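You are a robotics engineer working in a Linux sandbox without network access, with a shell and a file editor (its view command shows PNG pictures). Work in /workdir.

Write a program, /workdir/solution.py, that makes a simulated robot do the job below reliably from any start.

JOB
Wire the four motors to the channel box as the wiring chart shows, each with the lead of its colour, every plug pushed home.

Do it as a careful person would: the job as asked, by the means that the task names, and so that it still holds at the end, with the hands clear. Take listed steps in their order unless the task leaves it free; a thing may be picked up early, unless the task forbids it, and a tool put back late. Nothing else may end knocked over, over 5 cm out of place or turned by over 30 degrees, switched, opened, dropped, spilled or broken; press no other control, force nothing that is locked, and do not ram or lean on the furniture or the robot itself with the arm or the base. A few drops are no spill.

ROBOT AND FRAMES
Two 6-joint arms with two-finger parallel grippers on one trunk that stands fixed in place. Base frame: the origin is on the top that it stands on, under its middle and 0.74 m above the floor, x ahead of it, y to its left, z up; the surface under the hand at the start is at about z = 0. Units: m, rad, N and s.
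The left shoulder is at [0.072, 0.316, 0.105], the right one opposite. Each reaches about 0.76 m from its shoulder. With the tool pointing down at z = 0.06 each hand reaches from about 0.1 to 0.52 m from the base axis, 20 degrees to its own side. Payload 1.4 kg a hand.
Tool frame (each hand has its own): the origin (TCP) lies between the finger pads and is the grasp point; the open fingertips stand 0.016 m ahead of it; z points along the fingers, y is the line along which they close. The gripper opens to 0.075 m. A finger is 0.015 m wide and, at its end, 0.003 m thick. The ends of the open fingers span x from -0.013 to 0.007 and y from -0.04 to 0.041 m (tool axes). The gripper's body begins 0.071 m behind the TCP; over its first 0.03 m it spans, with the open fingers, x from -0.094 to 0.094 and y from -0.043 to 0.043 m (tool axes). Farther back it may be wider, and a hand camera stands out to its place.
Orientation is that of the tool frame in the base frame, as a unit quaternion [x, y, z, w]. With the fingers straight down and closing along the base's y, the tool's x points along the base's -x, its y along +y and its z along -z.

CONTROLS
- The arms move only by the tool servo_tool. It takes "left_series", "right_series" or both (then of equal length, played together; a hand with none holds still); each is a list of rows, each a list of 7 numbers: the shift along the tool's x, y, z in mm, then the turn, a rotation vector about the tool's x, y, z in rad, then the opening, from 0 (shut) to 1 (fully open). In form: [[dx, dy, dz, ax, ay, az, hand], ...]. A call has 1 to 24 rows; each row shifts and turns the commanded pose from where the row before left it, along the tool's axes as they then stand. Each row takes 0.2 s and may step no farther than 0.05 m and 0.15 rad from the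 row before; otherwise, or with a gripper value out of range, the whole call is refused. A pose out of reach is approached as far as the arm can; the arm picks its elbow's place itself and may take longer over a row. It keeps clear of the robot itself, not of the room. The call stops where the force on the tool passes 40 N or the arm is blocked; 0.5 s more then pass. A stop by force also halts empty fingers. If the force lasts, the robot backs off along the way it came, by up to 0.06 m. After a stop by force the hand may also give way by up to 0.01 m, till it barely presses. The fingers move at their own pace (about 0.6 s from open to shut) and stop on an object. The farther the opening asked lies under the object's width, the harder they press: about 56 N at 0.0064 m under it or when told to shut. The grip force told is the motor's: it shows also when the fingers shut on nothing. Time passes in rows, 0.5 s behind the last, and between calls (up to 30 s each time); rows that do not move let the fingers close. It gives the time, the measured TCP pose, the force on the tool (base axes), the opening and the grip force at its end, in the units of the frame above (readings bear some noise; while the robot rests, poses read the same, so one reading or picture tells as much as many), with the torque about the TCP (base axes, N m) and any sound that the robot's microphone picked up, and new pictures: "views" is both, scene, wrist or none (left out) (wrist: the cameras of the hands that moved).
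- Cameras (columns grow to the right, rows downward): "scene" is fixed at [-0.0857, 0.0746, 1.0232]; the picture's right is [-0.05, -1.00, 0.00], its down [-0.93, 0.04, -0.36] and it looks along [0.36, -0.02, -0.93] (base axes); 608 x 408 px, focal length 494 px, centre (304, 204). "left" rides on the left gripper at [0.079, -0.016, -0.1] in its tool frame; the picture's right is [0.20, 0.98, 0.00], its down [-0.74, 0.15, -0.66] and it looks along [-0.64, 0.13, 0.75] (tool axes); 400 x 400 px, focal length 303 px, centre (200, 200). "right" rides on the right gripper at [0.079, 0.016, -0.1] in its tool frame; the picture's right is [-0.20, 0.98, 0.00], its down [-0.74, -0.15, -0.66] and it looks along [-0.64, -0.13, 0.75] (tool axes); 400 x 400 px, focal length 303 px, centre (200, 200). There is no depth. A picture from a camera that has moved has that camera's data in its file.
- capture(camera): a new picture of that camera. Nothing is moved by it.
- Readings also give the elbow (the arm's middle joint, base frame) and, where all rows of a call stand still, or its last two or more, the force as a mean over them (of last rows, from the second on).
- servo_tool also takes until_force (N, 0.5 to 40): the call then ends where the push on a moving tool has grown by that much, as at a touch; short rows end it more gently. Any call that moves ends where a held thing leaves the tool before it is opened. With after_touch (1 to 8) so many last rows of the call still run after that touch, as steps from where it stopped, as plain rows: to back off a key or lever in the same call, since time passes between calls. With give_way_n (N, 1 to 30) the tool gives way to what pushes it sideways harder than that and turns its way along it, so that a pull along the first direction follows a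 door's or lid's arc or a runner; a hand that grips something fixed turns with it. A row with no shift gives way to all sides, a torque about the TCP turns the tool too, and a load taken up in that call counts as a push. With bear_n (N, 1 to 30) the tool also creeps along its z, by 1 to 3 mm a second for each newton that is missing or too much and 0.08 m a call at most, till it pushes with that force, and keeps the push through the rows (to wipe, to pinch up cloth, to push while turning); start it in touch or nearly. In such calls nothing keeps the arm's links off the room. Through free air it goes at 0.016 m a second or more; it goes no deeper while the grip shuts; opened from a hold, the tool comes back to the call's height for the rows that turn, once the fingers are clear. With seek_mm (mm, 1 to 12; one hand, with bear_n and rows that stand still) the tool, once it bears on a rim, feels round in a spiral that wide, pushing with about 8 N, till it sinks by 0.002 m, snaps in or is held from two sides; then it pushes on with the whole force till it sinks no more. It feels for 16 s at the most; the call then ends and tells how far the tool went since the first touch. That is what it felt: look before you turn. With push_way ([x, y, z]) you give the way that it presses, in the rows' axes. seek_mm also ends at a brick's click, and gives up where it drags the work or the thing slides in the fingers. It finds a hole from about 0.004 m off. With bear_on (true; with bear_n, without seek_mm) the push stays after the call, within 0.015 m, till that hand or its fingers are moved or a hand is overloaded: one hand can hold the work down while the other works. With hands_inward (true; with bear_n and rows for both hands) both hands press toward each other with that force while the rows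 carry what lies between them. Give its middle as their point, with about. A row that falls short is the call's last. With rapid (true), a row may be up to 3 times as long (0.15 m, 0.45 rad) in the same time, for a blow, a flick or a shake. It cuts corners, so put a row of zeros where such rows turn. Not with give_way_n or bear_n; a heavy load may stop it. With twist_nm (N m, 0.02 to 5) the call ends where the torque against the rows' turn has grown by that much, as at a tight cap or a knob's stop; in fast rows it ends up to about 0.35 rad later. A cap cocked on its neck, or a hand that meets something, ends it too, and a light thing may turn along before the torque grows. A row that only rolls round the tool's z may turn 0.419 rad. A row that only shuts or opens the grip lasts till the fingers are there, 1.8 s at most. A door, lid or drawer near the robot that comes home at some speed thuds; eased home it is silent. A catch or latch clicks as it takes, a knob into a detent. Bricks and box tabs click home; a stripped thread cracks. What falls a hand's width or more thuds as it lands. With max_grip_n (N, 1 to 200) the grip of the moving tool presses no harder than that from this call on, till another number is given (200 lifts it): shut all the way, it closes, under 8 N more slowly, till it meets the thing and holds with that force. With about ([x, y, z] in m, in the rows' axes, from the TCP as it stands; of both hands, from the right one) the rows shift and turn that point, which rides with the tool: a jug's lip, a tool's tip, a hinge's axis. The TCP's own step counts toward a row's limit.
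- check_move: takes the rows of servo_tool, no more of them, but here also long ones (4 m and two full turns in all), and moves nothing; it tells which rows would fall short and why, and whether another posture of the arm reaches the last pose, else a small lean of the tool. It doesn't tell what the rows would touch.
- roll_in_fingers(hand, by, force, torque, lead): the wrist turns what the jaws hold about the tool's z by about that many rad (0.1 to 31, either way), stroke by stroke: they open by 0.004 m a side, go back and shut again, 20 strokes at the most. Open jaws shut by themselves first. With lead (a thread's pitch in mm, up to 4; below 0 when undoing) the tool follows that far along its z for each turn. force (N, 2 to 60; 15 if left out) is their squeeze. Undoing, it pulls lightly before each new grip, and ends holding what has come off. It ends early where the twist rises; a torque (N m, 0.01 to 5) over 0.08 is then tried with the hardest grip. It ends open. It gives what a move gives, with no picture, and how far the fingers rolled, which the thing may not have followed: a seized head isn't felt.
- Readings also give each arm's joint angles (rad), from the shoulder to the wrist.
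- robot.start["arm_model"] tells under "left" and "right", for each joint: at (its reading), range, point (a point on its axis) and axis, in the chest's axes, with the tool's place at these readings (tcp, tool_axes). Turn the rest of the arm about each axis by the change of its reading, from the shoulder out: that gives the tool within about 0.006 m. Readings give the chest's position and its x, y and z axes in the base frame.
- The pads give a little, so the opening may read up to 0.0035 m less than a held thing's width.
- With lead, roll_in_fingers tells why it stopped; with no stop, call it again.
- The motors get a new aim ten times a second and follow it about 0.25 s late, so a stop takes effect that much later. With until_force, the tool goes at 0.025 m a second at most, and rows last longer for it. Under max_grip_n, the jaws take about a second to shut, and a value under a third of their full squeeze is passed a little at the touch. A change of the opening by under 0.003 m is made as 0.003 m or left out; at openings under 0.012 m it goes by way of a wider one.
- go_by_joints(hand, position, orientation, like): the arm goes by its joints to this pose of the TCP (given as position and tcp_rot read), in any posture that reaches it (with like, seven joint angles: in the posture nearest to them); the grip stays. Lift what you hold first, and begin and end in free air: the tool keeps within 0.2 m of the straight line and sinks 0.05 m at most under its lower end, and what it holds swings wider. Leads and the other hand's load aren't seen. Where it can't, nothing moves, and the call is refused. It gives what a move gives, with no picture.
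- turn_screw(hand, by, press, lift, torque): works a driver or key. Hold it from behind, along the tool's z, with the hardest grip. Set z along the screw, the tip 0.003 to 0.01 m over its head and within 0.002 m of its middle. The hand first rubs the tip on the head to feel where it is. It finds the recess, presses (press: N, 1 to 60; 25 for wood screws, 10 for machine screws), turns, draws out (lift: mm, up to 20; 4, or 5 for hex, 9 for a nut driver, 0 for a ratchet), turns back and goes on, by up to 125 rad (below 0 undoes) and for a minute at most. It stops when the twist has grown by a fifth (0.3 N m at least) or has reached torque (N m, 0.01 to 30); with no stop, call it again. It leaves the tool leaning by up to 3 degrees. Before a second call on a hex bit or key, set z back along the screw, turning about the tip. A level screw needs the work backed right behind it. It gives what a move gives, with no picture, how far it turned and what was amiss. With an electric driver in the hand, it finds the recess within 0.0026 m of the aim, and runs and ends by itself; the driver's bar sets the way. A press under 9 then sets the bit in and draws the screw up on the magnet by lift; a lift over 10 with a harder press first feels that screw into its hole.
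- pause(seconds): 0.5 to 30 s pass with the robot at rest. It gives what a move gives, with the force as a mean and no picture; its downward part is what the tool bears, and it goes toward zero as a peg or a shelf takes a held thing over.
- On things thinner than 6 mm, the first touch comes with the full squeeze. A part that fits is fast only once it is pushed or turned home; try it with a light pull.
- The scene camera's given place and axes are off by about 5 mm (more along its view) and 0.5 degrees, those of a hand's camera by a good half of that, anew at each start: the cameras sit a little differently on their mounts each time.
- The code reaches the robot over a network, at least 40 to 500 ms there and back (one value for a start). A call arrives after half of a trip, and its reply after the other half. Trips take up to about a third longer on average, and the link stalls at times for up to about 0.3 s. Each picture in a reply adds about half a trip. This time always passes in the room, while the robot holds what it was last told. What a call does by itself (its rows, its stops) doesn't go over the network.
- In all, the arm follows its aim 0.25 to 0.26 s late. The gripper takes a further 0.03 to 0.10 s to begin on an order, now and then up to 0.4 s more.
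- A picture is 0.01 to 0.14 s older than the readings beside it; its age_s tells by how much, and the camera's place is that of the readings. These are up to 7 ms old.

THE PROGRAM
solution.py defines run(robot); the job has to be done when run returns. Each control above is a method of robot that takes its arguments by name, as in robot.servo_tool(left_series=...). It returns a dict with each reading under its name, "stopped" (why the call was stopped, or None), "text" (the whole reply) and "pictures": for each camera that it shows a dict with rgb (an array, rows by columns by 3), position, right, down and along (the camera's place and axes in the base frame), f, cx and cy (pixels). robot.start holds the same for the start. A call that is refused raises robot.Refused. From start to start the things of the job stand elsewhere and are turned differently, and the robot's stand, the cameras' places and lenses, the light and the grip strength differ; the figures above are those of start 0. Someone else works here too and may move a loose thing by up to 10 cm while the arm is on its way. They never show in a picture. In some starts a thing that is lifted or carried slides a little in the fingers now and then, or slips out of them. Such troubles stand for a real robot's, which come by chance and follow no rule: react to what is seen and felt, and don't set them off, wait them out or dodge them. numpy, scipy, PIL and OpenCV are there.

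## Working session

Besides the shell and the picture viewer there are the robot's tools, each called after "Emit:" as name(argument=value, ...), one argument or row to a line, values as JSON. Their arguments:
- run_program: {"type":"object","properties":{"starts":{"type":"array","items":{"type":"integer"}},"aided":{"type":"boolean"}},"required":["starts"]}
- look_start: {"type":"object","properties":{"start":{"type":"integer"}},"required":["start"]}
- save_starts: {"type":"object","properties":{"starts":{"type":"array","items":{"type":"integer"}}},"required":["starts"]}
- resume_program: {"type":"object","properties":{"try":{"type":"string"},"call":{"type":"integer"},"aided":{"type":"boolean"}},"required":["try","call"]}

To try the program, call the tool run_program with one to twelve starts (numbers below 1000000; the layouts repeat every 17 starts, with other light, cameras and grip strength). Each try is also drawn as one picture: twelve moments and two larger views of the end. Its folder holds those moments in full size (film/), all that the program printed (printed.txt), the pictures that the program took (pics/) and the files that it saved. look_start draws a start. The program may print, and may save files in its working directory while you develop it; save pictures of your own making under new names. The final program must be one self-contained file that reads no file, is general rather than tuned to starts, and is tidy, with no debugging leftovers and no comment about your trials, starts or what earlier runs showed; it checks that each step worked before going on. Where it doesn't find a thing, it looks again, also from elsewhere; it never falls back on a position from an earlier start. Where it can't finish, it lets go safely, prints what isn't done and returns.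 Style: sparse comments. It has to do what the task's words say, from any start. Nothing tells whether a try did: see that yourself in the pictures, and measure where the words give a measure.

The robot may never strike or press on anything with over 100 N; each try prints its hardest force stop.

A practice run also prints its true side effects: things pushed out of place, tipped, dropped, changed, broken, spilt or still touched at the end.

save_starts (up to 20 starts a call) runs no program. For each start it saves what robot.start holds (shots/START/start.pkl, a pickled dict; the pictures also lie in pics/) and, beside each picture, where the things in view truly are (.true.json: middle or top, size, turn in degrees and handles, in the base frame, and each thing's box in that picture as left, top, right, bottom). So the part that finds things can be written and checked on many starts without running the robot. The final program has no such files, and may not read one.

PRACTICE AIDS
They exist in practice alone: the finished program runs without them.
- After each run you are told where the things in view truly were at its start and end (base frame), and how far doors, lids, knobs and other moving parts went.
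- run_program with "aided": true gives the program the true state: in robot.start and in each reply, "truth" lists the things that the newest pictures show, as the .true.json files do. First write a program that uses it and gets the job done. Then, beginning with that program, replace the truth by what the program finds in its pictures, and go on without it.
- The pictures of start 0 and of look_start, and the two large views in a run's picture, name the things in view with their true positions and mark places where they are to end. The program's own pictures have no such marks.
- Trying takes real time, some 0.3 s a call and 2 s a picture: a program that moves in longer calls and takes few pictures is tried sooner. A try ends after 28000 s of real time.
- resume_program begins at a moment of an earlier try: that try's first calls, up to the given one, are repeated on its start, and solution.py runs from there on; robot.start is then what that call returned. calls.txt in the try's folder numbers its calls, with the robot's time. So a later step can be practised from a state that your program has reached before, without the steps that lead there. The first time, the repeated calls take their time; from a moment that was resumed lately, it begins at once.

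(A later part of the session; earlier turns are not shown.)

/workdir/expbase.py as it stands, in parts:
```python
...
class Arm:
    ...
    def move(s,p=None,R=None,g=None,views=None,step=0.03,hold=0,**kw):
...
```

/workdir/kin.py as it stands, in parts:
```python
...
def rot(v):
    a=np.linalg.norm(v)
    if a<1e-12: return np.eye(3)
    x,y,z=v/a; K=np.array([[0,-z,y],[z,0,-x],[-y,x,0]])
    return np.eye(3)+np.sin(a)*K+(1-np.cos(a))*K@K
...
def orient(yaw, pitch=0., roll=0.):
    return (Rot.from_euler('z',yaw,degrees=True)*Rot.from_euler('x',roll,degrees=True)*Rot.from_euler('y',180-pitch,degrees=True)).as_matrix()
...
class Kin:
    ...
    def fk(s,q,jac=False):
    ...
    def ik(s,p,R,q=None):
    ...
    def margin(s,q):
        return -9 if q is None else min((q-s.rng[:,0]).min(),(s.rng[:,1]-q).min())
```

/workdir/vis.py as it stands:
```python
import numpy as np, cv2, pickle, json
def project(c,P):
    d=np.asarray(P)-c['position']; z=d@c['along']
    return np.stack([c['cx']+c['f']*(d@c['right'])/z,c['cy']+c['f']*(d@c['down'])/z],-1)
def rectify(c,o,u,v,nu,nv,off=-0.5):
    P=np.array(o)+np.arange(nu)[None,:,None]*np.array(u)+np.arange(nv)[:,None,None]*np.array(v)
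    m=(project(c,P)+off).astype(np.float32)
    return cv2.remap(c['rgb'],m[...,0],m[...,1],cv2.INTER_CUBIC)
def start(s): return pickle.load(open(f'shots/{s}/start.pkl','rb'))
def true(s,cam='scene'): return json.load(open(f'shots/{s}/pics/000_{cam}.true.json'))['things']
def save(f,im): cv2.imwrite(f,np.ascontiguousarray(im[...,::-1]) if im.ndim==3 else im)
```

View /workdir/v/a.png

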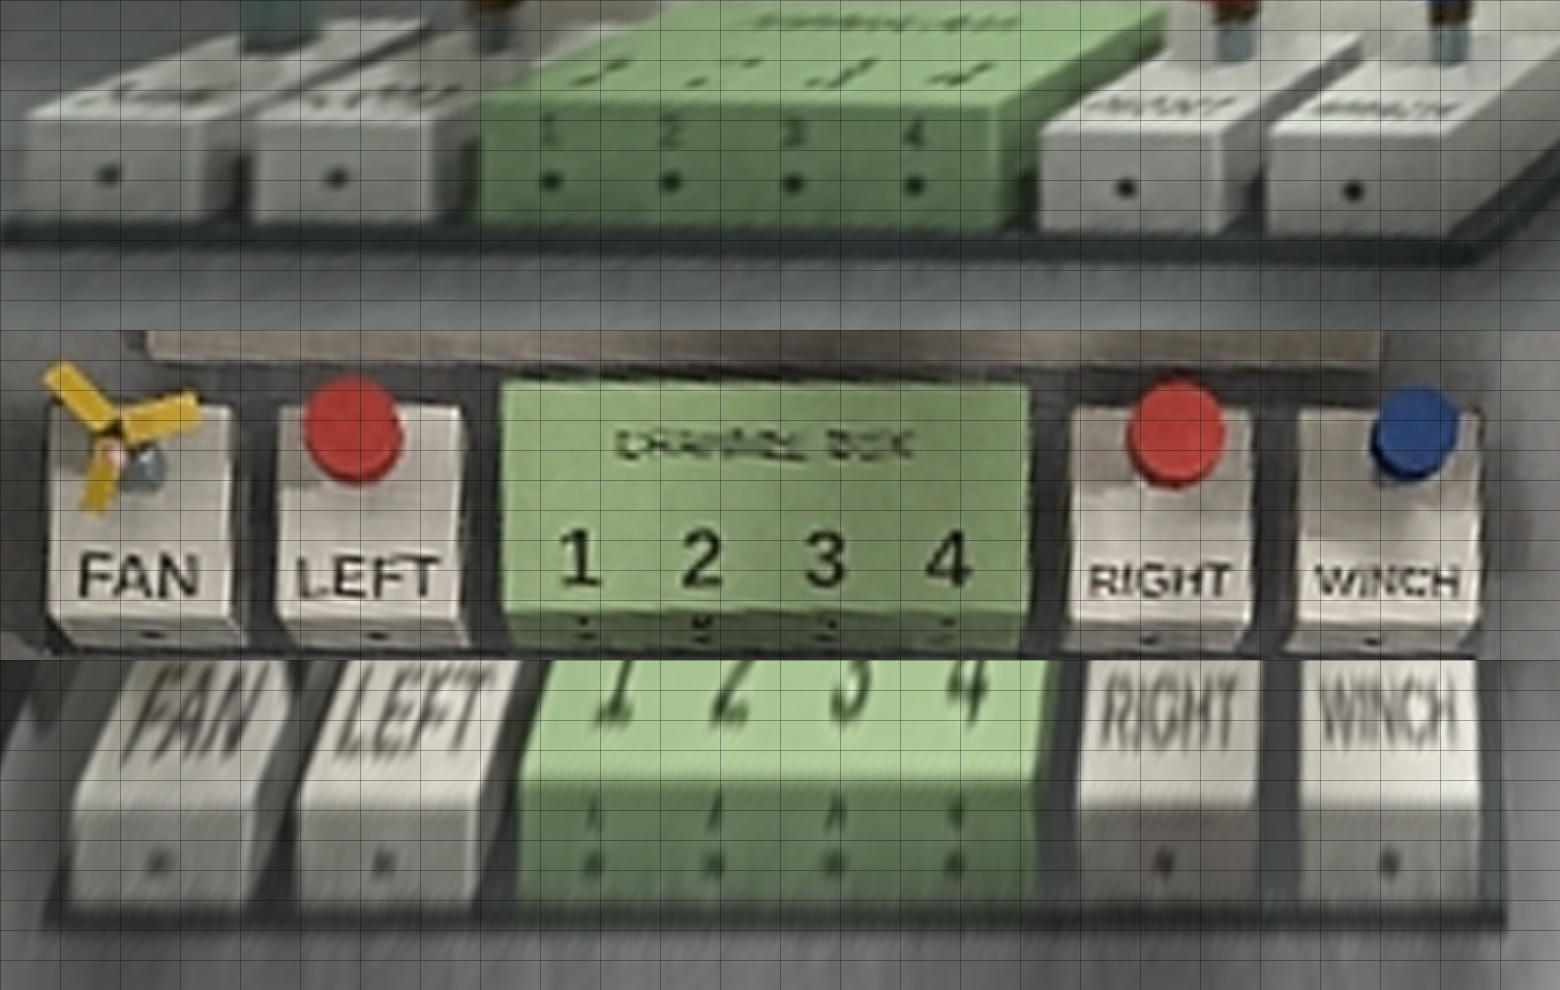

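```bash
cd /workdir; cat > ba.py <<'EOF'
from vis import *
from kin import *
from scipy.ndimage import map_coordinates
from scipy.optimize import least_squares
np.set_printoptions(precision=4,suppress=True,linewidth=200)
names='hb xf xb xfc xbc ht hc wm wc zs ym1 ym2 yc1 yc2 rx'.split()
G0=np.array([0.008,-0.04,0.03,-0.04,0.035,0.042,0.05,0.03,0.085,0.023,0.13,0.205,0.02,0.06,0.0])
def model(G):
    hb,xf,xb,xfc,xbc,ht,hc,wm,wc,zs,y1,y2,c1,c2,rx=G
    boxes=[((xf,y-wm,hb),(xb,y+wm,ht)) for y in (y2,y1,-y1,-y2)]+[((xfc,-wc,hb),(xbc,wc,hc))]
    segs=[]
    for k,(a,b) in enumerate(boxes):
        n=6 if k<4 else 16
        segs.append(((a[0],a[1],a[2]),(a[0],b[1],a[2]),(0,0,1),n,0))
        segs.append(((a[0],a[1],b[2]),(a[0],b[1],b[2]),(0,0,1),n,1))
        for y,s in ((a[1],1),(b[1],-1)):
            segs.append(((a[0],y,a[2]),(a[0],y,b[2]),(0,s,0),4,2))
            segs.append(((a[0],y,b[2]),(b[0],y,b[2]),(0,s,0),6,3))
        segs.append(((b[0],a[1],b[2]),(b[0],b[1],b[2]),(-1,0,0),n,4))
    segs.append(((-0.0425,-0.245,rx),(-0.0425,0.245,rx),(0,0,-1),48,5))
    segs.append(((-0.0425,-0.245,0),(-0.0425,-0.245,hb),(0,-1,0),2,6))
    segs.append(((-0.0425,0.245,0),(-0.0425,0.245,hb),(0,1,0),2,6))
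    P=[];D=[];N=[];T=[]
    for a,b,nn,n,t in segs:
        a=np.array(a);b=np.array(b)
        for u in (np.arange(n)+1)/(n+1): P.append(a+(b-a)*u);D.append((b-a)/np.linalg.norm(b-a));N.append(nn);T.append(t)
    dots=np.array([(xf if abs(y)>0.1 else xfc,y,zs) for y in (y2,y1,c2,c1,-c1,-c2,-y1,-y2)])
    return np.array(P),np.array(D),np.array(N,float),np.array(T),dots,np.array(boxes)
def hidden(P,t,boxes):
    d=t-P; h=np.zeros(len(P),bool)
    for a,b in boxes:
        with np.errstate(all='ignore'):
            t0=(a+0.001-P)/d; t1=(b-0.001-P)/d
        lo=np.minimum(t0,t1).max(1); hi=np.maximum(t0,t1).min(1); h|=(lo<hi)&(hi>0)
    return h
def pr(t,M,f,P):
    d=(P-t)@M; return d[:,:2]/d[:,2:]*f+199.5
def samp(im,uv): return map_coordinates(im,[uv[...,1],uv[...,0]],order=1,mode='nearest')
class View:
    def __init__(s,c,mask,origin):
        s.c=c; s.f=c['f']; s.t0=c['position']-origin; s.M0=Rot.from_matrix(np.array([c['right'],c['down'],c['along']]).T).as_matrix()
        s.x=np.zeros(6); s.mask=mask
        s.g=cv2.GaussianBlur(c['rgb'].astype(np.float32).mean(2),(0,0),0.7)
        l=np.log(s.g+15); lb=cv2.GaussianBlur(l,(0,0),1.5)
        s.gx=cv2.Sobel(lb,cv2.CV_32F,1,0)/8*mask; s.gy=cv2.Sobel(lb,cv2.CV_32F,0,1)/8*mask
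        s.dot=np.maximum(0,cv2.morphologyEx(l,cv2.MORPH_CLOSE,cv2.getStructuringElement(cv2.MORPH_ELLIPSE,(15,15)))-l)*mask
    def pose(s,x=None):
        x=s.x if x is None else x
        return s.t0+x[:3],rot(x[3:])@s.M0
    def geo(s,m):
        P,D,N,T,dots,boxes=m; t,M=s.pose()
        uv=pr(t,M,s.f,P); d=pr(t,M,s.f,P+D*1e-3)-uv; n=d[:,::-1]*[1,-1]; n/=np.linalg.norm(n,axis=1)[:,None]
        n*=np.sign(((pr(t,M,s.f,P+N*1e-3)-uv)*n).sum(1))[:,None]
        ok=~hidden(P,t,boxes)&(((P-t)@M)[:,2]>0.03)&(uv>2).all(1)&(uv<397).all(1)
        return uv,n,ok
    def coarse(s,m):
        best=(-1e9,); x0=s.x.copy(); W=40
        gx,gy,dot=[np.pad(a,W) for a in (np.clip(s.gx,-.05,.05),np.clip(s.gy,-.05,.05),cv2.GaussianBlur(s.dot,(0,0),2))]
        for roll in np.radians([-4,-2,0,2,4]):
          for dz in (-0.008,0,0.008):
            s.x=x0+np.r_[s.M0[:,2]*dz,s.M0[:,2]*roll]; uv,n,ok=s.geo(m); sc=np.zeros((2*W+1,2*W+1))
            for (u,v),nn,t in zip(uv[ok].round().astype(int),n[ok],m[3][ok]):
                if t!=4: sc+=gx[v:v+2*W+1,u:u+2*W+1]*nn[0]+gy[v:v+2*W+1,u:u+2*W+1]*nn[1]
            for u,v in pr(*s.pose(),s.f,m[4]).round().astype(int):
                if 0<=u<400 and 0<=v<400: sc+=dot[v:v+2*W+1,u:u+2*W+1]*0.8
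            v,u=np.unravel_index(sc.argmax(),sc.shape)
            if sc.max()>best[0]: best=(sc.max(),s.x.copy(),u-W,v-W)
        s.x=best[1]; s.x[3:]+=s.M0@np.array([best[3],-best[2],0])/s.f/1.1
    def measure(s,m,R):
        uv,n,ok=s.geo(m); k=np.arange(-R,R+.01,0.25)
        line=uv[:,None]+n[:,None]*k[None,:,None]
        g=samp(s.g,line+n[:,None]*.75)-samp(s.g,line-n[:,None]*.75); g/=samp(s.g,line)+40
        g[m[3]==4]=abs(g[m[3]==4])
        j=g.argmax(1); ok&=(samp(s.mask,line).min(1)>0.9)&(g.max(1)>0.04)&(j>0)&(j<len(k)-1)
        s.idx=np.where(ok)[0]; s.n=n[ok]; s.uv=line[np.arange(len(j)),j][ok]
        s.di=[];s.duv=[]
        for i,p in enumerate(pr(*s.pose(),s.f,m[4])):
            if not (8<p[0]<391 and 8<p[1]<391): continue
            yy,xx=np.mgrid[:400,:400]; c=p
            for it in range(4):
                w=((xx-c[0])**2+(yy-c[1])**2<7.5**2); v=s.dot*w; v=np.maximum(0,v-0.4*v.max()); v=np.minimum(v,0.5*v.max())
                if v.sum()==0: break
                c=np.array([(v*xx).sum(),(v*yy).sum()])/v.sum()
            if (s.dot*w).max()>0.3 and s.mask[w].min()>0.9 and np.linalg.norm(c-p)<R+2: s.di.append(i);s.duv.append(c)
    def res(s,x,m):
        t,M=s.pose(x)
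        r=[((pr(t,M,s.f,m[0][s.idx])-s.uv)*s.n).sum(1)/0.6,x[:3]/0.02,x[3:]/0.1]
        if s.di: r.append((pr(t,M,s.f,m[4][s.di])-s.duv).ravel()/0.2)
        return np.concatenate(r)
    def fit(s,m):
        for R in (7,5,3,2):
            s.measure(m,R); s.x=least_squares(s.res,s.x,args=(m,),loss='soft_l1' if R>3 else 'cauchy',x_scale=[1e-3]*3+[5e-3]*3).x
    def draw(s,m,k=2):
        im=cv2.resize(s.c['rgb'],None,fx=k,fy=k,interpolation=cv2.INTER_CUBIC); uv,n,ok=s.geo(m)
        for p in uv[ok]: cv2.circle(im,tuple(((p+.5)*k-.5).round().astype(int)),1,(255,0,0),-1)
        for p in pr(*s.pose(),s.f,m[4]): cv2.circle(im,tuple(((p+.5)*k-.5).round().astype(int)),1,(255,255,0),-1)
        return im[::-1,::-1]
if __name__=='__main__':
    L=pickle.load(open('runs/004_start7/log.pkl','rb'))
    Ps=[(h,o) for o in L[1:] if o.get('pictures') for h in o['pictures'] if h!='scene'][:32]
    V=[];m=model(G0)
    for h in ('left','right'):
        mx=np.max([o['pictures'][h]['rgb'].mean(2) for hh,o in Ps if hh==h],0)
        mask=cv2.erode((cv2.medianBlur(mx.astype(np.uint8),5)>95).astype(np.float32),np.ones((5,5)))
        save(f'v/mask_{h}.png',(mask*255).astype(np.uint8))
        for hh,o in Ps:
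            if hh==h:
                v=View(o['pictures'][h],mask,np.array([0.445,0,0])); v.h=h; v.o=o; v.coarse(m); v.fit(m); V.append(v)
                print(h,len(v.idx),v.di,(v.x[:3]*1000).round(1),np.degrees(v.x[3:]).round(1),np.median(abs(v.res(v.x,m))).round(2))
    pickle.dump(V,open('V.pkl','wb'))
    save('v/a.png',np.vstack([np.hstack([v.draw(m,1) for v in V[i:i+4]]) for i in range(0,16,4)]))
EOF
time python3 ba.py
```

```text
left 61 [0, 1] [ 5.2 -1.7 -7.7] [2.3 0.6 1.1] 0.39
left 24 [0] [  8.8  -0.1 -18.7] [ 2.1 -2.1  2.7] 0.52
left 82 [0, 2] [ -0.9  -0.7 -25. ] [ 1.5 -4.5  1.6] 0.4
left 18 [] [ -1.5  -1.2 -14. ] [ 1.6 -1.8  0.7] 0.28
left 104 [0, 1, 2] [ 5.7 -0.6 -8.6] [ 2.6 -0.1  1. ] 0.46
left 56 [0, 1] [ 5.7 -4.1 -6.9] [2.6 0.2 2.7] 0.58
left 72 [0, 1, 2] [ 5.7  5.2 -9.4] [ 1.9 -1.3  0.6] 0.61
left 35 [] [  4.1  -3.  -10. ] [ 2.3 -0.8  1.5] 0.16
left 114 [0, 1, 2, 3, 4] [  5.8  -2.1 -11.7] [ 3.1 -1.2  1.3] 0.76
left 46 [1, 2] [  7.7   2.1 -19.1] [ 3.2 -2.4  1.3] 0.54
left 100 [1, 2, 3, 5] [  4.5   0.6 -13.8] [ 1.5 -2.3  2.1] 0.82
left 34 [] [ 18.4 -12.1 -12.7] [4.6 1.2 3.4] 0.32
left 116 [2, 3, 4, 5, 6] [  6.   -2.4 -13.9] [ 3.1 -1.4  1.2] 0.59
left 34 [2, 4, 5] [  3.3  -9.9 -21.3] [ 3.6 -4.1  4.4] 0.74
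left 98 [0, 2, 3, 4, 5] [  7.7  -0.1 -21.8] [ 2.5 -4.3  1.4] 0.7
left 25 [] [ -1.9   1.3 -19.4] [ 1.8 -3.8  1. ] 0.35
right 68 [6, 7] [-0.5  9.2 -0.9] [-1.   0.3 -2.2] 0.55
right 35 [7] [  1.3   0.2 -11.1] [ 1.5 -1.1 -0.4] 0.66
right 48 [6, 7] [ 2.4  7.2 -0.2] [ 0.4  0.5 -2.2] 0.5
right 24 [] [-6.4  9.7 -6.7] [-0.5 -1.7 -1.9] 0.19
right 98 [5, 6, 7] [ 3.8  9.8 -0.7] [-1.7  0.8 -2.7] 0.86
right 56 [6, 7] [ 6.9  5.  -6.9] [-1.2 -0.4 -1.8] 0.48
right 99 [3, 4, 6, 7] [-3.7  4.8 -1.1] [-0.3  0.9 -2.5] 0.64
right 50 [] [-1.1 11.5 -3.5] [-0.7 -0.  -2.4] 0.43
right 119 [3, 4, 5, 6, 7] [ 4.1  9.5 -3.5] [-1.6  0.2 -2.5] 0.88
right 37 [5, 6] [-1.5  2.2 -5.7] [-0.1 -1.  -1.9] 0.71
right 86 [3, 4, 5] [ -0.4  -5.3 -17.9] [ 0.8 -4.6  0.8] 0.76
right 35 [] [-12.4  -0.5  12.3] [ 4.6 -1.7 -1.5] 0.45
right 116 [1, 2, 3, 4, 5] [ 2.7  7.2 -5. ] [-1.3 -0.3 -2.1] 0.87
right 48 [3, 4, 5] [  7.2   9.1 -16.8] [-1.9 -3.8 -3.6] 0.51
right 92 [1, 2, 3, 5] [ -1.3  -2.8 -17.7] [-0.1 -3.1 -0.4] 0.8
right 17 [] [-3.6 16.5 -6.2] [-1.6 -1.1 -2.2] 0.31
real	0m9.607s
user	0m8.760s
sys	0m0.689s
```

View /workdir/v/a.png

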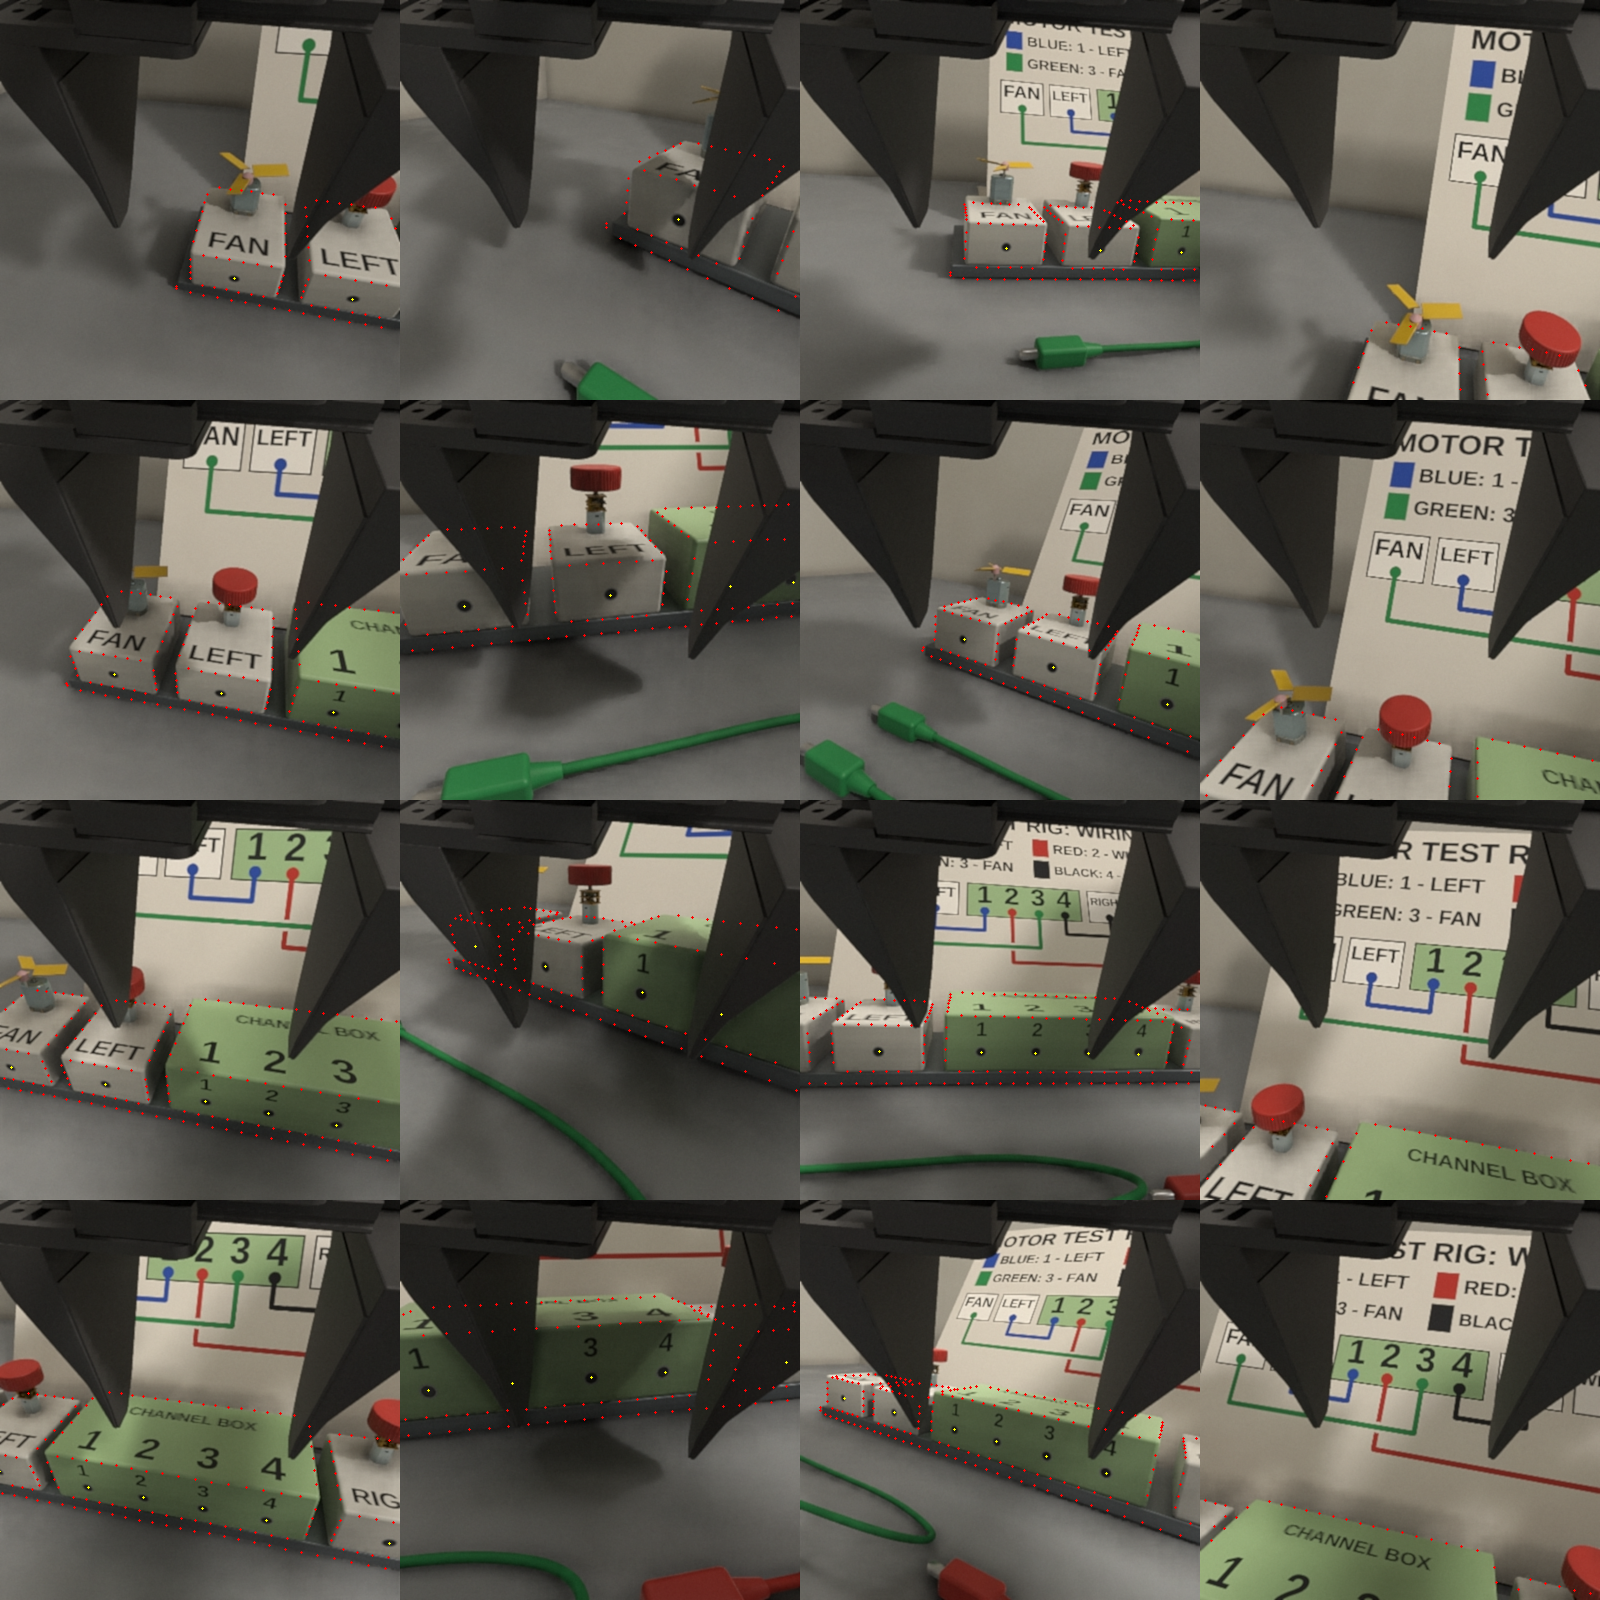

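```bash
cd /workdir; cat > ba2.py <<'EOF'
from ba import *
V=[v for v in pickle.load(open('V.pkl','rb')) if len(v.di)>=1]
G=G0.copy()
free=[i for i,n in enumerate(names) if n not in ('ym2',)]
for it in range(3):
    m=model(G)
    for v in V: v.measure(m,3 if it<1 else 2)
    def res(z):
        g=G.copy(); g[free]=z[:len(free)]; m=model(g)
        return np.concatenate([v.res(z[len(free)+6*k:len(free)+6*k+6],m) for k,v in enumerate(V)]+[(g-G0)/0.01])
    z=np.r_[G[free],np.concatenate([v.x for v in V])]
    s=least_squares(res,z,loss='cauchy',x_scale=1e-3,max_nfev=12); z=s.x
    G[free]=z[:len(free)]
    for k,v in enumerate(V): v.x=z[len(free)+6*k:len(free)+6*k+6]
    print(dict(zip(names,(G*1000).round(1).tolist())))
m=model(G)
for t in range(7):
    r=np.concatenate([v.res(v.x,m)[:len(v.idx)][m[3][v.idx]==t]*.6 for v in V]); print(t,len(r),np.median(r).round(2),np.percentile(abs(r),[50,80]))
print('dots',np.percentile(np.concatenate([abs(v.res(v.x,m)[len(v.idx)+6:]*.2) for v in V]),[50,80,95]))
st=start(7)
for v in V:
    k=Kin(st,v.h); q=np.array(v.o[v.h+'_joint angles'])[J]; p,R=k.fk(q)
    t,M=v.pose(); dR=M@v.M0.T; Rt=dR@R; pt=t+[0.445,0,0]+dR@(p-v.c['position'])
    qt=k.ik(pt,Rt,q)
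    print(v.h,len(v.idx),'dtcp',((pt-p)*1000).round(1),np.degrees(v.x[3:]).round(1),'dq',np.degrees(qt-q).round(2),'q',q.round(1),np.round(v.o[v.h+'_force']))
EOF
time python3 ba2.py
```

```text
{'hb': 14.3, 'xf': -41.9, 'xb': 27.6, 'xfc': -42.1, 'xbc': 31.9, 'ht': 47.9, 'hc': 56.2, 'wm': 29.8, 'wc': 85.3, 'zs': 29.0, 'ym1': 129.9, 'ym2': 205.0, 'yc1': 20.0, 'yc2': 59.9, 'rx': 4.2}
{'hb': 14.1, 'xf': -42.1, 'xb': 27.5, 'xfc': -42.3, 'xbc': 31.9, 'ht': 47.7, 'hc': 56.0, 'wm': 29.7, 'wc': 85.3, 'zs': 28.8, 'ym1': 129.9, 'ym2': 205.0, 'yc1': 20.0, 'yc2': 60.0, 'rx': 3.9}
{'hb': 14.3, 'xf': -42.1, 'xb': 27.5, 'xfc': -42.3, 'xbc': 31.9, 'ht': 47.9, 'hc': 56.1, 'wm': 29.7, 'wc': 85.3, 'zs': 29.0, 'ym1': 129.9, 'ym2': 205.0, 'yc1': 20.0, 'yc2': 60.0, 'rx': 4.0}
0 375 -0.0 [0.4797 0.7975]
1 284 0.01 [0.2543 0.5372]
2 281 -0.09 [0.4585 1.221 ]
3 347 0.03 [0.2798 0.7503]
4 204 -0.04 [0.3052 0.7889]
5 339 -0.01 [0.3304 1.0728]
6 19 0.65 [0.8999 1.1368]
dots [0.1313 1.0655 2.0487]
left 67 dtcp [ 2.5  4.3 -4.2] [1.9 0.1 0.9] dq [ 0.05  0.82 -0.06 -0.22  1.93  0.66] q [0.2 0.2 1.6 1.2 1.6 0.2] [10. -2.  4.]
left 23 dtcp [ 5.1  6.2 -4.8] [ 2.1 -0.7  2.4] dq [-0.06  1.21 -0.07 -0.77  2.77  1.8 ] q [0.3 0.1 2.  0.7 1.8 0.7] [ 8. -2.  0.]
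left 79 dtcp [-2.5  3.  -8.7] [ 1.6 -4.2  2.3] dq [ 2.36 -3.57  5.54 -5.4   5.02  2.12] q [ 0.3 -0.4  2.4  0.6  1.6 -0. ] [ 4. -4.  3.]
left 106 dtcp [ 3.9  4.5 -2.8] [ 2.9 -0.4  1.3] dq [ 0.35  1.32 -1.15  0.95  2.97  1.16] q [0.5 0.3 1.5 1.2 1.7 0.5] [-8.  6. -6.]
left 57 dtcp [ 5.   3.9 -2.8] [2.7 0.1 2.8] dq [ 0.29  1.99 -1.89  1.44  3.18  2.16] q [0.5 0.2 2.  0.7 1.6 0.1] [ 8. -4.  1.]
left 73 dtcp [3.5 8.1 1.1] [ 1.8 -1.2  0.2] dq [-0.44 -0.42  0.6  -0.38  1.96 -1.  ] q [ 0.8 -0.   2.1  0.8  2.1  1. ] [ 5. -3.  0.]
left 113 dtcp [ 5.   4.7 -2.9] [ 3.  -1.2  1.1] dq [ 0.33  1.25 -1.25  1.03  3.3   0.99] q [0.6 0.5 1.2 1.3 1.7 0.6] [-10.   8.  -6.]
left 46 dtcp [ 7.6  9.2 -5.8] [ 2.9 -2.3  0.9] dq [-0.11  0.6   0.81 -1.04  3.82  0.42] q [0.7 0.4 1.6 1.  1.9 1.1] [ 8. -6.  2.]
left 105 dtcp [ 4.5  6.9 -3.2] [ 1.4 -2.2  1.7] dq [ 0.12 -0.24  1.47 -1.46  3.11  0.27] q [0.9 0.  2.  0.6 1.9 0.4] [ 5. -6.  2.]
left 115 dtcp [ 5.6  4.  -5. ] [ 3.1 -1.5  1.2] dq [ 0.35  2.42 -3.26  2.17  3.44  1.07] q [0.8 0.8 0.7 1.5 1.7 0.8] [-11.  13.  -7.]
left 30 dtcp [ 6.8  2.9 -8.8] [ 3.6 -4.1  3.7] dq [ 1.3   1.45  0.03 -0.79  6.65  3.34] q [0.8 0.6 1.4 0.8 1.7 0.4] [ 8. -9.  0.]
left 106 dtcp [ 6.3  4.2 -4.9] [ 2.6 -4.2  1.2] dq [ 0.91  0.94  0.9  -0.52  5.13  1.99] q [1.1 0.5 1.4 1.1 2.2 1.4] [-1.  5. -5.]
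right 70 dtcp [-2.5  4.3  4.5] [-1.1  0.6 -2.1] dq [ 1.11  0.46 -1.59  2.1   1.29  3.09] q [0.2 0.2 1.6 1.1 1.6 0.2] [10.  2.  3.]
right 40 dtcp [ 2.8  1.4 -2.9] [ 1.1 -1.3  0.1] dq [-0.29 -0.33  1.35 -2.5  -0.83 -0.14] q [ 0.2  0.1  2.1  0.6  1.5 -0.2] [8. 2. 1.]
right 49 dtcp [-2.2  3.7  5. ] [ 0.1  0.7 -2.3] dq [ 1.26  0.95 -2.25  3.34  1.25  3.62] q [ 0.5 -0.3  2.3  0.7  2.   0.7] [6. 2. 2.]
right 100 dtcp [-0.4  2.6  3.8] [-1.5  0.4 -2.5] dq [ 0.82  1.35 -2.7   2.78  1.64  3.14] q [0.5 0.3 1.5 1.2 1.7 0.5] [-7. -5. -4.]
right 57 dtcp [3.4 0.3 0.9] [-1.1 -0.3 -1.7] dq [ 0.34  1.09 -1.61  1.4   1.49  1.9 ] q [0.5 0.3 1.9 0.8 1.9 0.9] [8. 5. 1.]
right 104 dtcp [-4.7  0.1  3. ] [-0.4  1.1 -2.7] dq [ 0.97  0.28 -1.47  3.    1.61  3.4 ] q [ 0.6 -0.2  2.3  0.5  1.8  0.3] [5. 4. 2.]
right 124 dtcp [0.2 2.3 2.8] [-1.4  0.  -2.4] dq [ 0.64  1.56 -3.03  2.74  1.55  2.87] q [0.6 0.5 1.2 1.2 1.7 0.6] [-10.  -9.  -5.]
right 39 dtcp [-2.9 -2.8  2.8] [ 0.5 -1.1 -0.9] dq [ 0.15 -1.89  2.12 -1.25  0.67  0.89] q [0.7 0.4 1.8 0.7 1.7 0.3] [8. 6. 1.]
right 86 dtcp [ 0.4 -2.9 -3.2] [ 0.8 -4.3  0.6] dq [ 1.05 -2.86  5.38 -5.84  2.97 -0.25] q [0.9 0.2 1.8 0.9 2.1 1.2] [ 2. -0. -5.]
right 118 dtcp [0.6 2.2 1.9] [-1.4 -0.3 -2.2] dq [ 0.54  2.88 -5.68  3.95  1.55  2.58] q [0.8 0.8 0.7 1.5 1.7 0.8] [-10. -11.  -6.]
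right 49 dtcp [ 3.9  1.3 -1.6] [-1.5 -3.3 -2.9] dq [ 1.04  0.68 -0.5   0.35  3.68  4.11] q [0.9 0.7 1.2 1.2 1.9 1.3] [ 8. 10.  3.]
right 93 dtcp [-2.5 -3.3 -4.5] [-0.1 -3.  -0.8] dq [ 1.29 -1.5   3.91 -3.69  3.28  0.69] q [1.  0.3 1.8 0.6 1.9 0.6] [5. 8. 1.]
real	0m26.493s
user	0m30.392s
sys	0m0.268s
```

```bash
cd /workdir; python3 -c "
from vis import *
from kin import *
L=pickle.load(open('runs/004_start7/log.pkl','rb'))
out=[]
for o in L[-3:]:
    c=dict(o['pictures']['right']); c['rgb']=np.clip(c['rgb']*2.2,0,255).astype(np.uint8)
    R=Rot.from_quat(o['left_tcp_rot']).as_matrix(); p=np.array(o['left_position'])
    r=1/3000
    a=rectify(c,p+R@[0.11,-0.008,-0.16],-R[:,0]*r,R[:,2]*r,720,630)
    a[:,::30]=a[:,::30]*0.7; a[::30]=a[::30]*0.7; a[480]=(255,0,0); a[:,330]=(255,0,0)
    out.append(a)
save('v/a.png',np.hstack(out[:2]))
"
```

```text
(no output)
```

View /workdir/v/a.png

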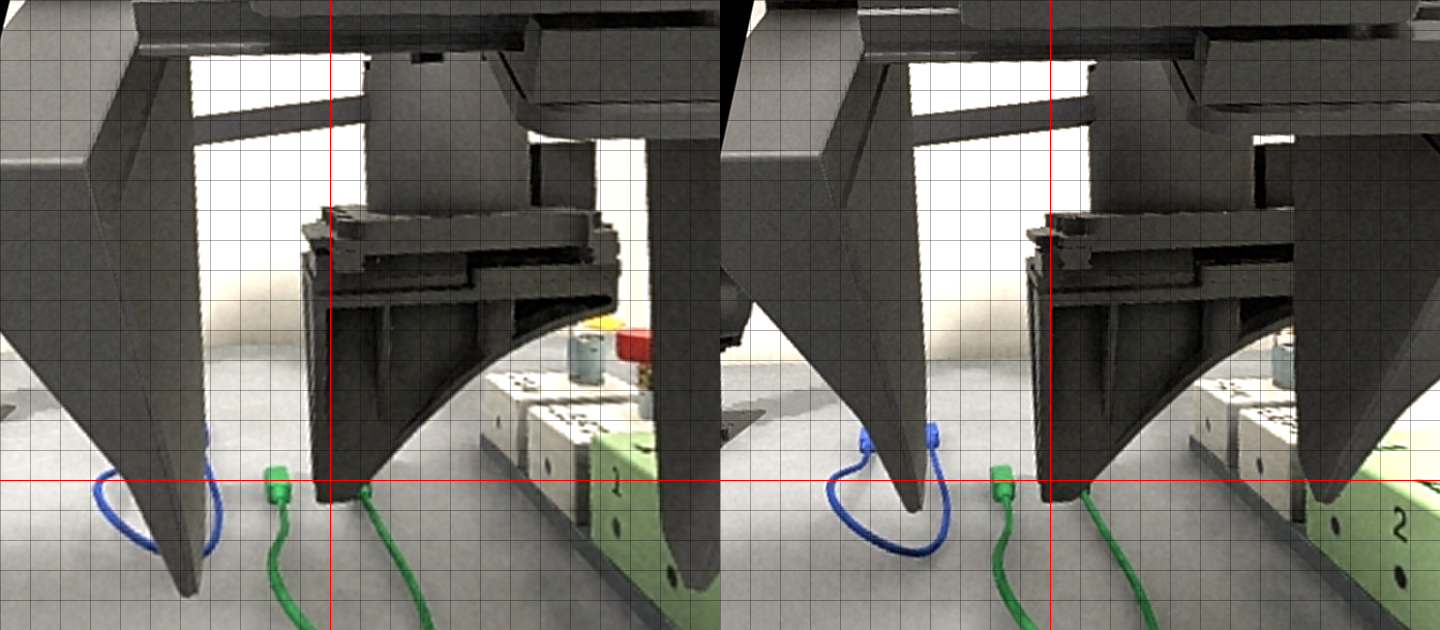

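```bash
cd /workdir; cat > reach.py <<'EOF'
from vis import *
from kin import *
st=start(7); K={h:Kin(st,h) for h in ('left','right')}
def mg(h,p,R):
    k=K[h]; best=-9
    w=p-R[:,2]*0.24-k.pt[0]; a=np.arctan2(w[1],w[0])
    yaw=np.arctan2(-R[1,0],-R[0,0]); rel=(yaw-a+np.pi)%(2*np.pi)-np.pi
    s=k.ax[0][2]
    q=k.ik(p,R,np.array([a*s,0.3,1.6,1.1,1.57,-rel*s]))
    return k.margin(q),q
SOCK=dict(blue=(0.06,0.13),green=(-0.02,0.205),red=(0.02,-0.205),black=(-0.06,-0.13))
if __name__=='__main__':
  for s in range(17):
    T=true(s)+true(s,'left')
    rig=[t for t in T if 'rig' in t['name']]
    rc=rig[0]['centre'] if rig else [0.445,0.2]
    line=f'{s} rig {rc[:2]} '
    for col in SOCK:
        P={tuple(t['centre']) for t in T if t['name']==col+' plug'}
        ld=[t for t in T if t['name']==col+' lead']
        line+=f'\n   {col:6s}'
        for p in sorted(P):
            if not ld: continue
            C=np.array(ld[0]['corners']); c=C[np.linalg.norm(C-p,axis=1).argmin()]
            yaw=np.degrees(np.arctan2(p[1]-c[1],p[0]-c[0]))
            line+=f' ({p[0]:.2f},{p[1]:.2f},{yaw:.0f}) '+' '.join(f'{h[0]}{mg(h,np.array([p[0],p[1],0.018]),orient(yaw,30))[0]:.2f}' for h in K)
        line+=' | '+' | '.join(' '.join(f'{h[0]}{mg(h,np.array([rc[0]-0.055,rc[1]+y,0.035]),orient(0,30))[0]:.1f}' for h in K) for y in SOCK[col])
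    print(line)
EOF
python3 reach.py | sed 's/-9.00*/ X/g'
```

```text
0 rig [0.441, 0.091] 
   blue   (0.20,0.40,87) l0.41 r X (0.24,0.39,87) l0.52 r X | l1.0 r X | l0.8 r X
   green  (0.28,0.41,101) l0.61 r X (0.31,0.42,101) l0.61 r X | l1.0 r0.7 | l0.8 r X
   red    (0.26,0.09,90) l-0.48 r1.05 (0.30,0.09,90) l-0.40 r0.98 | l1.0 r0.5 | l0.5 r1.0
   black  (0.24,0.02,93) l-0.68 r0.97 (0.28,0.02,93) l-0.60 r1.05 | l0.9 r0.8 | l0.8 r0.9
1 rig [0.445, 0.05] 
   blue   (0.20,0.36,90) l0.44 r X (0.24,0.36,90) l0.55 r X | l1.0 r0.5 | l0.9 r X
   green  (0.27,0.30,90) l0.26 r X (0.31,0.30,87) l0.34 r X | l0.9 r0.8 | l0.8 r X
   red    (0.26,-0.06,101) l-0.84 r0.84 (0.30,-0.05,98) l-0.72 r0.95 | l1.0 r0.7 | l X r1.0
   black  (0.19,0.04,76) l-0.53 r0.91 (0.23,0.03,76) l-0.44 r0.95 | l0.8 r0.9 | l0.6 r1.0
2 rig [0.437, 0.104] 
   blue   (0.20,0.38,87) l0.40 r X (0.24,0.38,85) l0.50 r X | l0.9 r X | l0.8 r X
   green  (0.29,0.37,96) l0.49 r X (0.33,0.37,95) l0.50 r X | l1.0 r0.6 | l0.8 r X
   red    (0.26,0.07,90) l-0.52 r1.07 (0.30,0.07,90) l-0.44 r1.01 | l1.0 r0.5 | l0.6 r1.0
   black  (0.19,-0.01,99) l-0.88 r0.80 (0.23,-0.00,101) l-0.82 r0.93 | l0.9 r0.8 | l0.8 r0.9
3 rig [0.445, 0.2] 
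   blue   | l0.8 r X | l0.8 r X
   green  (0.29,0.45,93) l0.77 r X (0.33,0.46,95) l0.82 r X | l0.9 r X | l0.9 r X
   red    (0.26,0.17,90) l-0.30 r0.92 (0.30,0.17,90) l-0.21 r0.84 | l0.9 r X | l0.8 r0.9
   black  (0.18,0.08,90) l-0.71 r1.07 (0.22,0.08,90) l-0.60 r1.11 | l1.0 r0.3 | l1.0 r0.7
4 rig [0.445, 0.2] 
   blue   | l0.8 r X | l0.8 r X
   green  (0.28,0.48,87) l0.75 r X (0.32,0.48,87) l0.89 r X | l0.9 r X | l0.9 r X
   red    (0.25,0.09,125) l-1.00 r0.74 (0.28,0.10,121) l-0.86 r0.69 | l0.9 r X | l0.8 r0.9
   black  (0.24,0.18,98) l-0.44 r0.87 (0.28,0.19,101) l-0.37 r0.73 | l1.0 r0.3 | l1.0 r0.7
5 rig [0.388, 0.134] 
   blue   (0.19,0.40,87) l0.38 r X | l0.7 r X | l0.6 r X
   green  (0.25,0.38,101) l0.49 r X (0.28,0.39,101) l0.49 r X | l0.9 r0.6 | l0.6 r X
   red    (0.21,0.07,90) l-0.64 r1.09 (0.25,0.07,90) l-0.55 r1.09 | l0.8 r0.4 | l0.7 r1.0
   black  (0.14,-0.03,115) l-0.91 r0.67 (0.17,-0.02,113) l-1.04 r0.79 | l1.0 r0.7 | l0.9 r0.9
6 rig [0.439, 0.133] 
   blue   (0.21,0.36,62) l0.35 r X (0.24,0.34,61) l0.44 r X | l0.9 r X | l0.8 r X
   green  (0.27,0.41,96) l0.68 r X (0.31,0.42,98) l0.65 r X | l1.0 r0.5 | l0.8 r X
   red    (0.26,0.07,90) l-0.52 r1.07 (0.30,0.07,90) l-0.44 r1.01 | l0.9 r X | l0.7 r1.0
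   black  (0.18,0.08,93) l-0.74 r1.07 (0.22,0.08,93) l-0.63 r1.09 | l1.0 r0.7 | l0.9 r0.9
7 rig [0.445, 0.0] 
   blue   (0.20,0.28,95) l-0.11 r X (0.24,0.28,98) l-0.03 r X | l1.0 r0.7 | l1.0 r0.4
   green  (0.28,0.18,93) l-0.25 r0.82 (0.32,0.19,93) l-0.17 r0.71 | l0.8 r0.9 | l0.9 r X
   red    (0.26,-0.03,90) l-0.65 r0.87 (0.30,-0.03,90) l-0.58 r1.00 | l0.9 r0.8 | l X r0.9
   black  (0.18,-0.04,101) l-0.96 r0.68 (0.22,-0.03,98) l-0.84 r0.79 | l0.7 r1.0 | l0.4 r1.0
8 rig [0.445, 0.2] 
   blue   (0.20,0.51,87) l0.56 r X (0.24,0.51,90) l0.67 r X | l0.8 r X | l0.8 r X
   green  (0.29,0.50,104) l0.85 r X (0.33,0.51,107) l0.77 r X | l0.9 r X | l0.9 r X
   red    (0.25,0.10,93) l-0.52 r1.03 (0.29,0.10,93) l-0.43 r0.96 | l0.9 r X | l0.8 r0.9
   black  (0.20,0.18,109) l-0.72 r0.86 (0.24,0.19,109) l-0.58 r0.76 | l1.0 r0.3 | l1.0 r0.7
9 rig [0.441, 0.038] 
   blue   (0.20,0.31,90) l0.21 r X (0.24,0.31,90) l0.27 r X | l1.0 r0.6 | l0.9 r X
   green  (0.29,0.30,61) l0.62 r X (0.33,0.28,62) l0.76 r X | l0.9 r0.8 | l0.8 r X
   red    (0.26,-0.03,90) l-0.65 r0.87 (0.30,-0.03,90) l-0.58 r1.00 | l1.0 r0.7 | l X r0.9
   black  (0.18,-0.01,55) l-0.27 r0.70 (0.21,-0.04,55) l-0.21 r0.67 | l0.8 r0.9 | l0.6 r1.0
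10 rig [0.439, 0.174] 
   blue   | l0.8 r X | l0.8 r X
   green  (0.34,0.40,87) l0.79 r X | l0.9 r X | l0.8 r X
   red    (0.26,0.12,90) l-0.43 r1.01 (0.30,0.12,90) l-0.34 r0.95 | l0.9 r X | l0.8 r0.9
   black  (0.24,0.04,98) l-0.73 r1.06 (0.28,0.04,98) l-0.64 r1.00 | l1.0 r0.5 | l0.9 r0.8
11 rig [0.434, 0.134] 
   blue   (0.20,0.46,90) l0.47 r X (0.24,0.46,90) l0.59 r X | l0.9 r X | l0.8 r X
   green  (0.28,0.47,82) l0.70 r X (0.32,0.46,79) l0.82 r X | l1.0 r0.5 | l0.8 r X
   red    (0.26,0.07,93) l-0.56 r1.05 (0.30,0.07,95) l-0.51 r0.96 | l0.9 r X | l0.7 r1.0
   black  (0.19,0.09,93) l-0.70 r1.12 (0.23,0.09,93) l-0.60 r1.07 | l1.0 r0.7 | l0.9 r0.9
12 rig [0.445, 0.1] 
   blue   (0.20,0.37,90) l0.43 r X (0.24,0.37,90) l0.55 r X | l1.0 r X | l0.8 r X
   green  (0.28,0.41,90) l0.67 r X (0.32,0.41,90) l0.79 r X | l1.0 r0.6 | l0.8 r X
   red    (0.25,-0.03,108) l-0.90 r0.94 (0.29,-0.01,108) l-0.82 r0.88 | l1.0 r0.5 | l0.6 r1.0
   black  (0.24,0.08,79) l-0.37 r1.13 (0.28,0.07,79) l-0.29 r1.10 | l0.9 r0.8 | l0.8 r0.9
13 rig [0.445, 0.1] 
   blue   (0.20,0.40,87) l0.40 r X (0.23,0.40,90) l0.53 r X | l1.0 r X | l0.8 r X
   green  (0.27,0.39,95) l0.63 r X (0.31,0.40,95) l0.61 r X | l1.0 r0.6 | l0.8 r X
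   red    (0.26,0.07,90) l-0.52 r1.07 (0.30,0.07,90) l-0.44 r1.01 | l1.0 r0.5 | l0.6 r1.0
   black  (0.18,0.04,82) l-0.63 r0.90 (0.22,0.03,79) l-0.50 r0.95 | l0.9 r0.8 | l0.8 r0.9
14 rig [0.442, 0.053] 
   blue   (0.20,0.40,90) l0.41 r X (0.24,0.40,90) l0.53 r X | l1.0 r0.5 | l0.9 r X
   green  (0.27,0.35,90) l0.50 r X (0.31,0.35,90) l0.50 r X | l0.9 r0.8 | l0.8 r X
   red    (0.26,0.07,90) l-0.52 r1.07 (0.30,0.07,90) l-0.44 r1.01 | l1.0 r0.7 | l X r1.0
   black  (0.19,-0.04,121) l-0.93 r0.80 (0.22,-0.02,119) l-1.05 r0.89 | l0.8 r0.9 | l0.7 r1.0
15 rig [0.386, 0.064] 
   blue   (0.19,0.36,90) l0.41 r X | l0.8 r0.5 | l0.7 r X
   green  (0.24,0.32,93) l0.28 r X (0.28,0.32,93) l0.32 r X | l0.9 r0.8 | l0.6 r X
   red    (0.21,0.02,90) l-0.70 r0.90 (0.25,0.02,90) l-0.62 r1.00 | l1.0 r0.7 | l0.5 r0.8
   black  (0.14,0.01,87) l-0.84 r0.72 (0.18,0.00,87) l-0.75 r0.78 | l0.9 r0.9 | l0.7 r1.0
16 rig [0.435, 0.146] 
   blue   (0.20,0.46,87) l0.47 r X (0.24,0.46,90) l0.59 r X | l0.8 r X | l0.8 r X
   green  (0.30,0.43,99) l0.72 r X (0.34,0.44,95) l0.75 r X | l1.0 r0.5 | l0.8 r X
   red    (0.26,0.12,90) l-0.43 r1.01 (0.30,0.12,90) l-0.34 r0.95 | l0.9 r X | l0.7 r1.0
   black  (0.18,0.11,67) l-0.33 r1.15 (0.22,0.10,67) l-0.23 r1.15 | l1.0 r0.6 | l0.9 r0.8
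```

```bash
cd /workdir; cat > e4.py <<'EOF'
def run(robot):
    A=Arm(robot,'right'); k=Kin(robot.start,'right')
    def mv(p,R,**kw):
        q0=np.array(A.o['right_joint angles'])[J]
        o=A.move(p,R,**kw); q=np.array(o['right_joint angles'])[J]
        print('      dq',((q-q0)*1000).round(0),'cmd-q',((k.ik(A.cp,A.cR,q)-q)*1000).round(0))
    R=orient(0,30); p=np.array([0.33,-0.1,0.06])
    mv([0.33,-0.2,0.1],R,hold=2)
    mv(p,R,hold=2); mv(p,R,hold=2)
    for d in ([0.02,0,0],[-0.02,0,0],[0,0.02,0],[0,-0.02,0],[0,0,0.02],[0,0,-0.02]):
        mv(p+d,R,hold=3,step=0.01); mv(p,R,hold=3,step=0.01)
    q=k.ik(p,R,np.array(A.o['right_joint angles'])[J])
    for i in range(6):
        for s in (1,0,-1,0):
            qq=q.copy(); qq[i]+=s*0.06
            print('joint',i,s); mv(*k.fk(qq),hold=3,step=0.01)
EOF
cat kin.py expbase.py e4.py > solution.py
```

```text
(no output)
```

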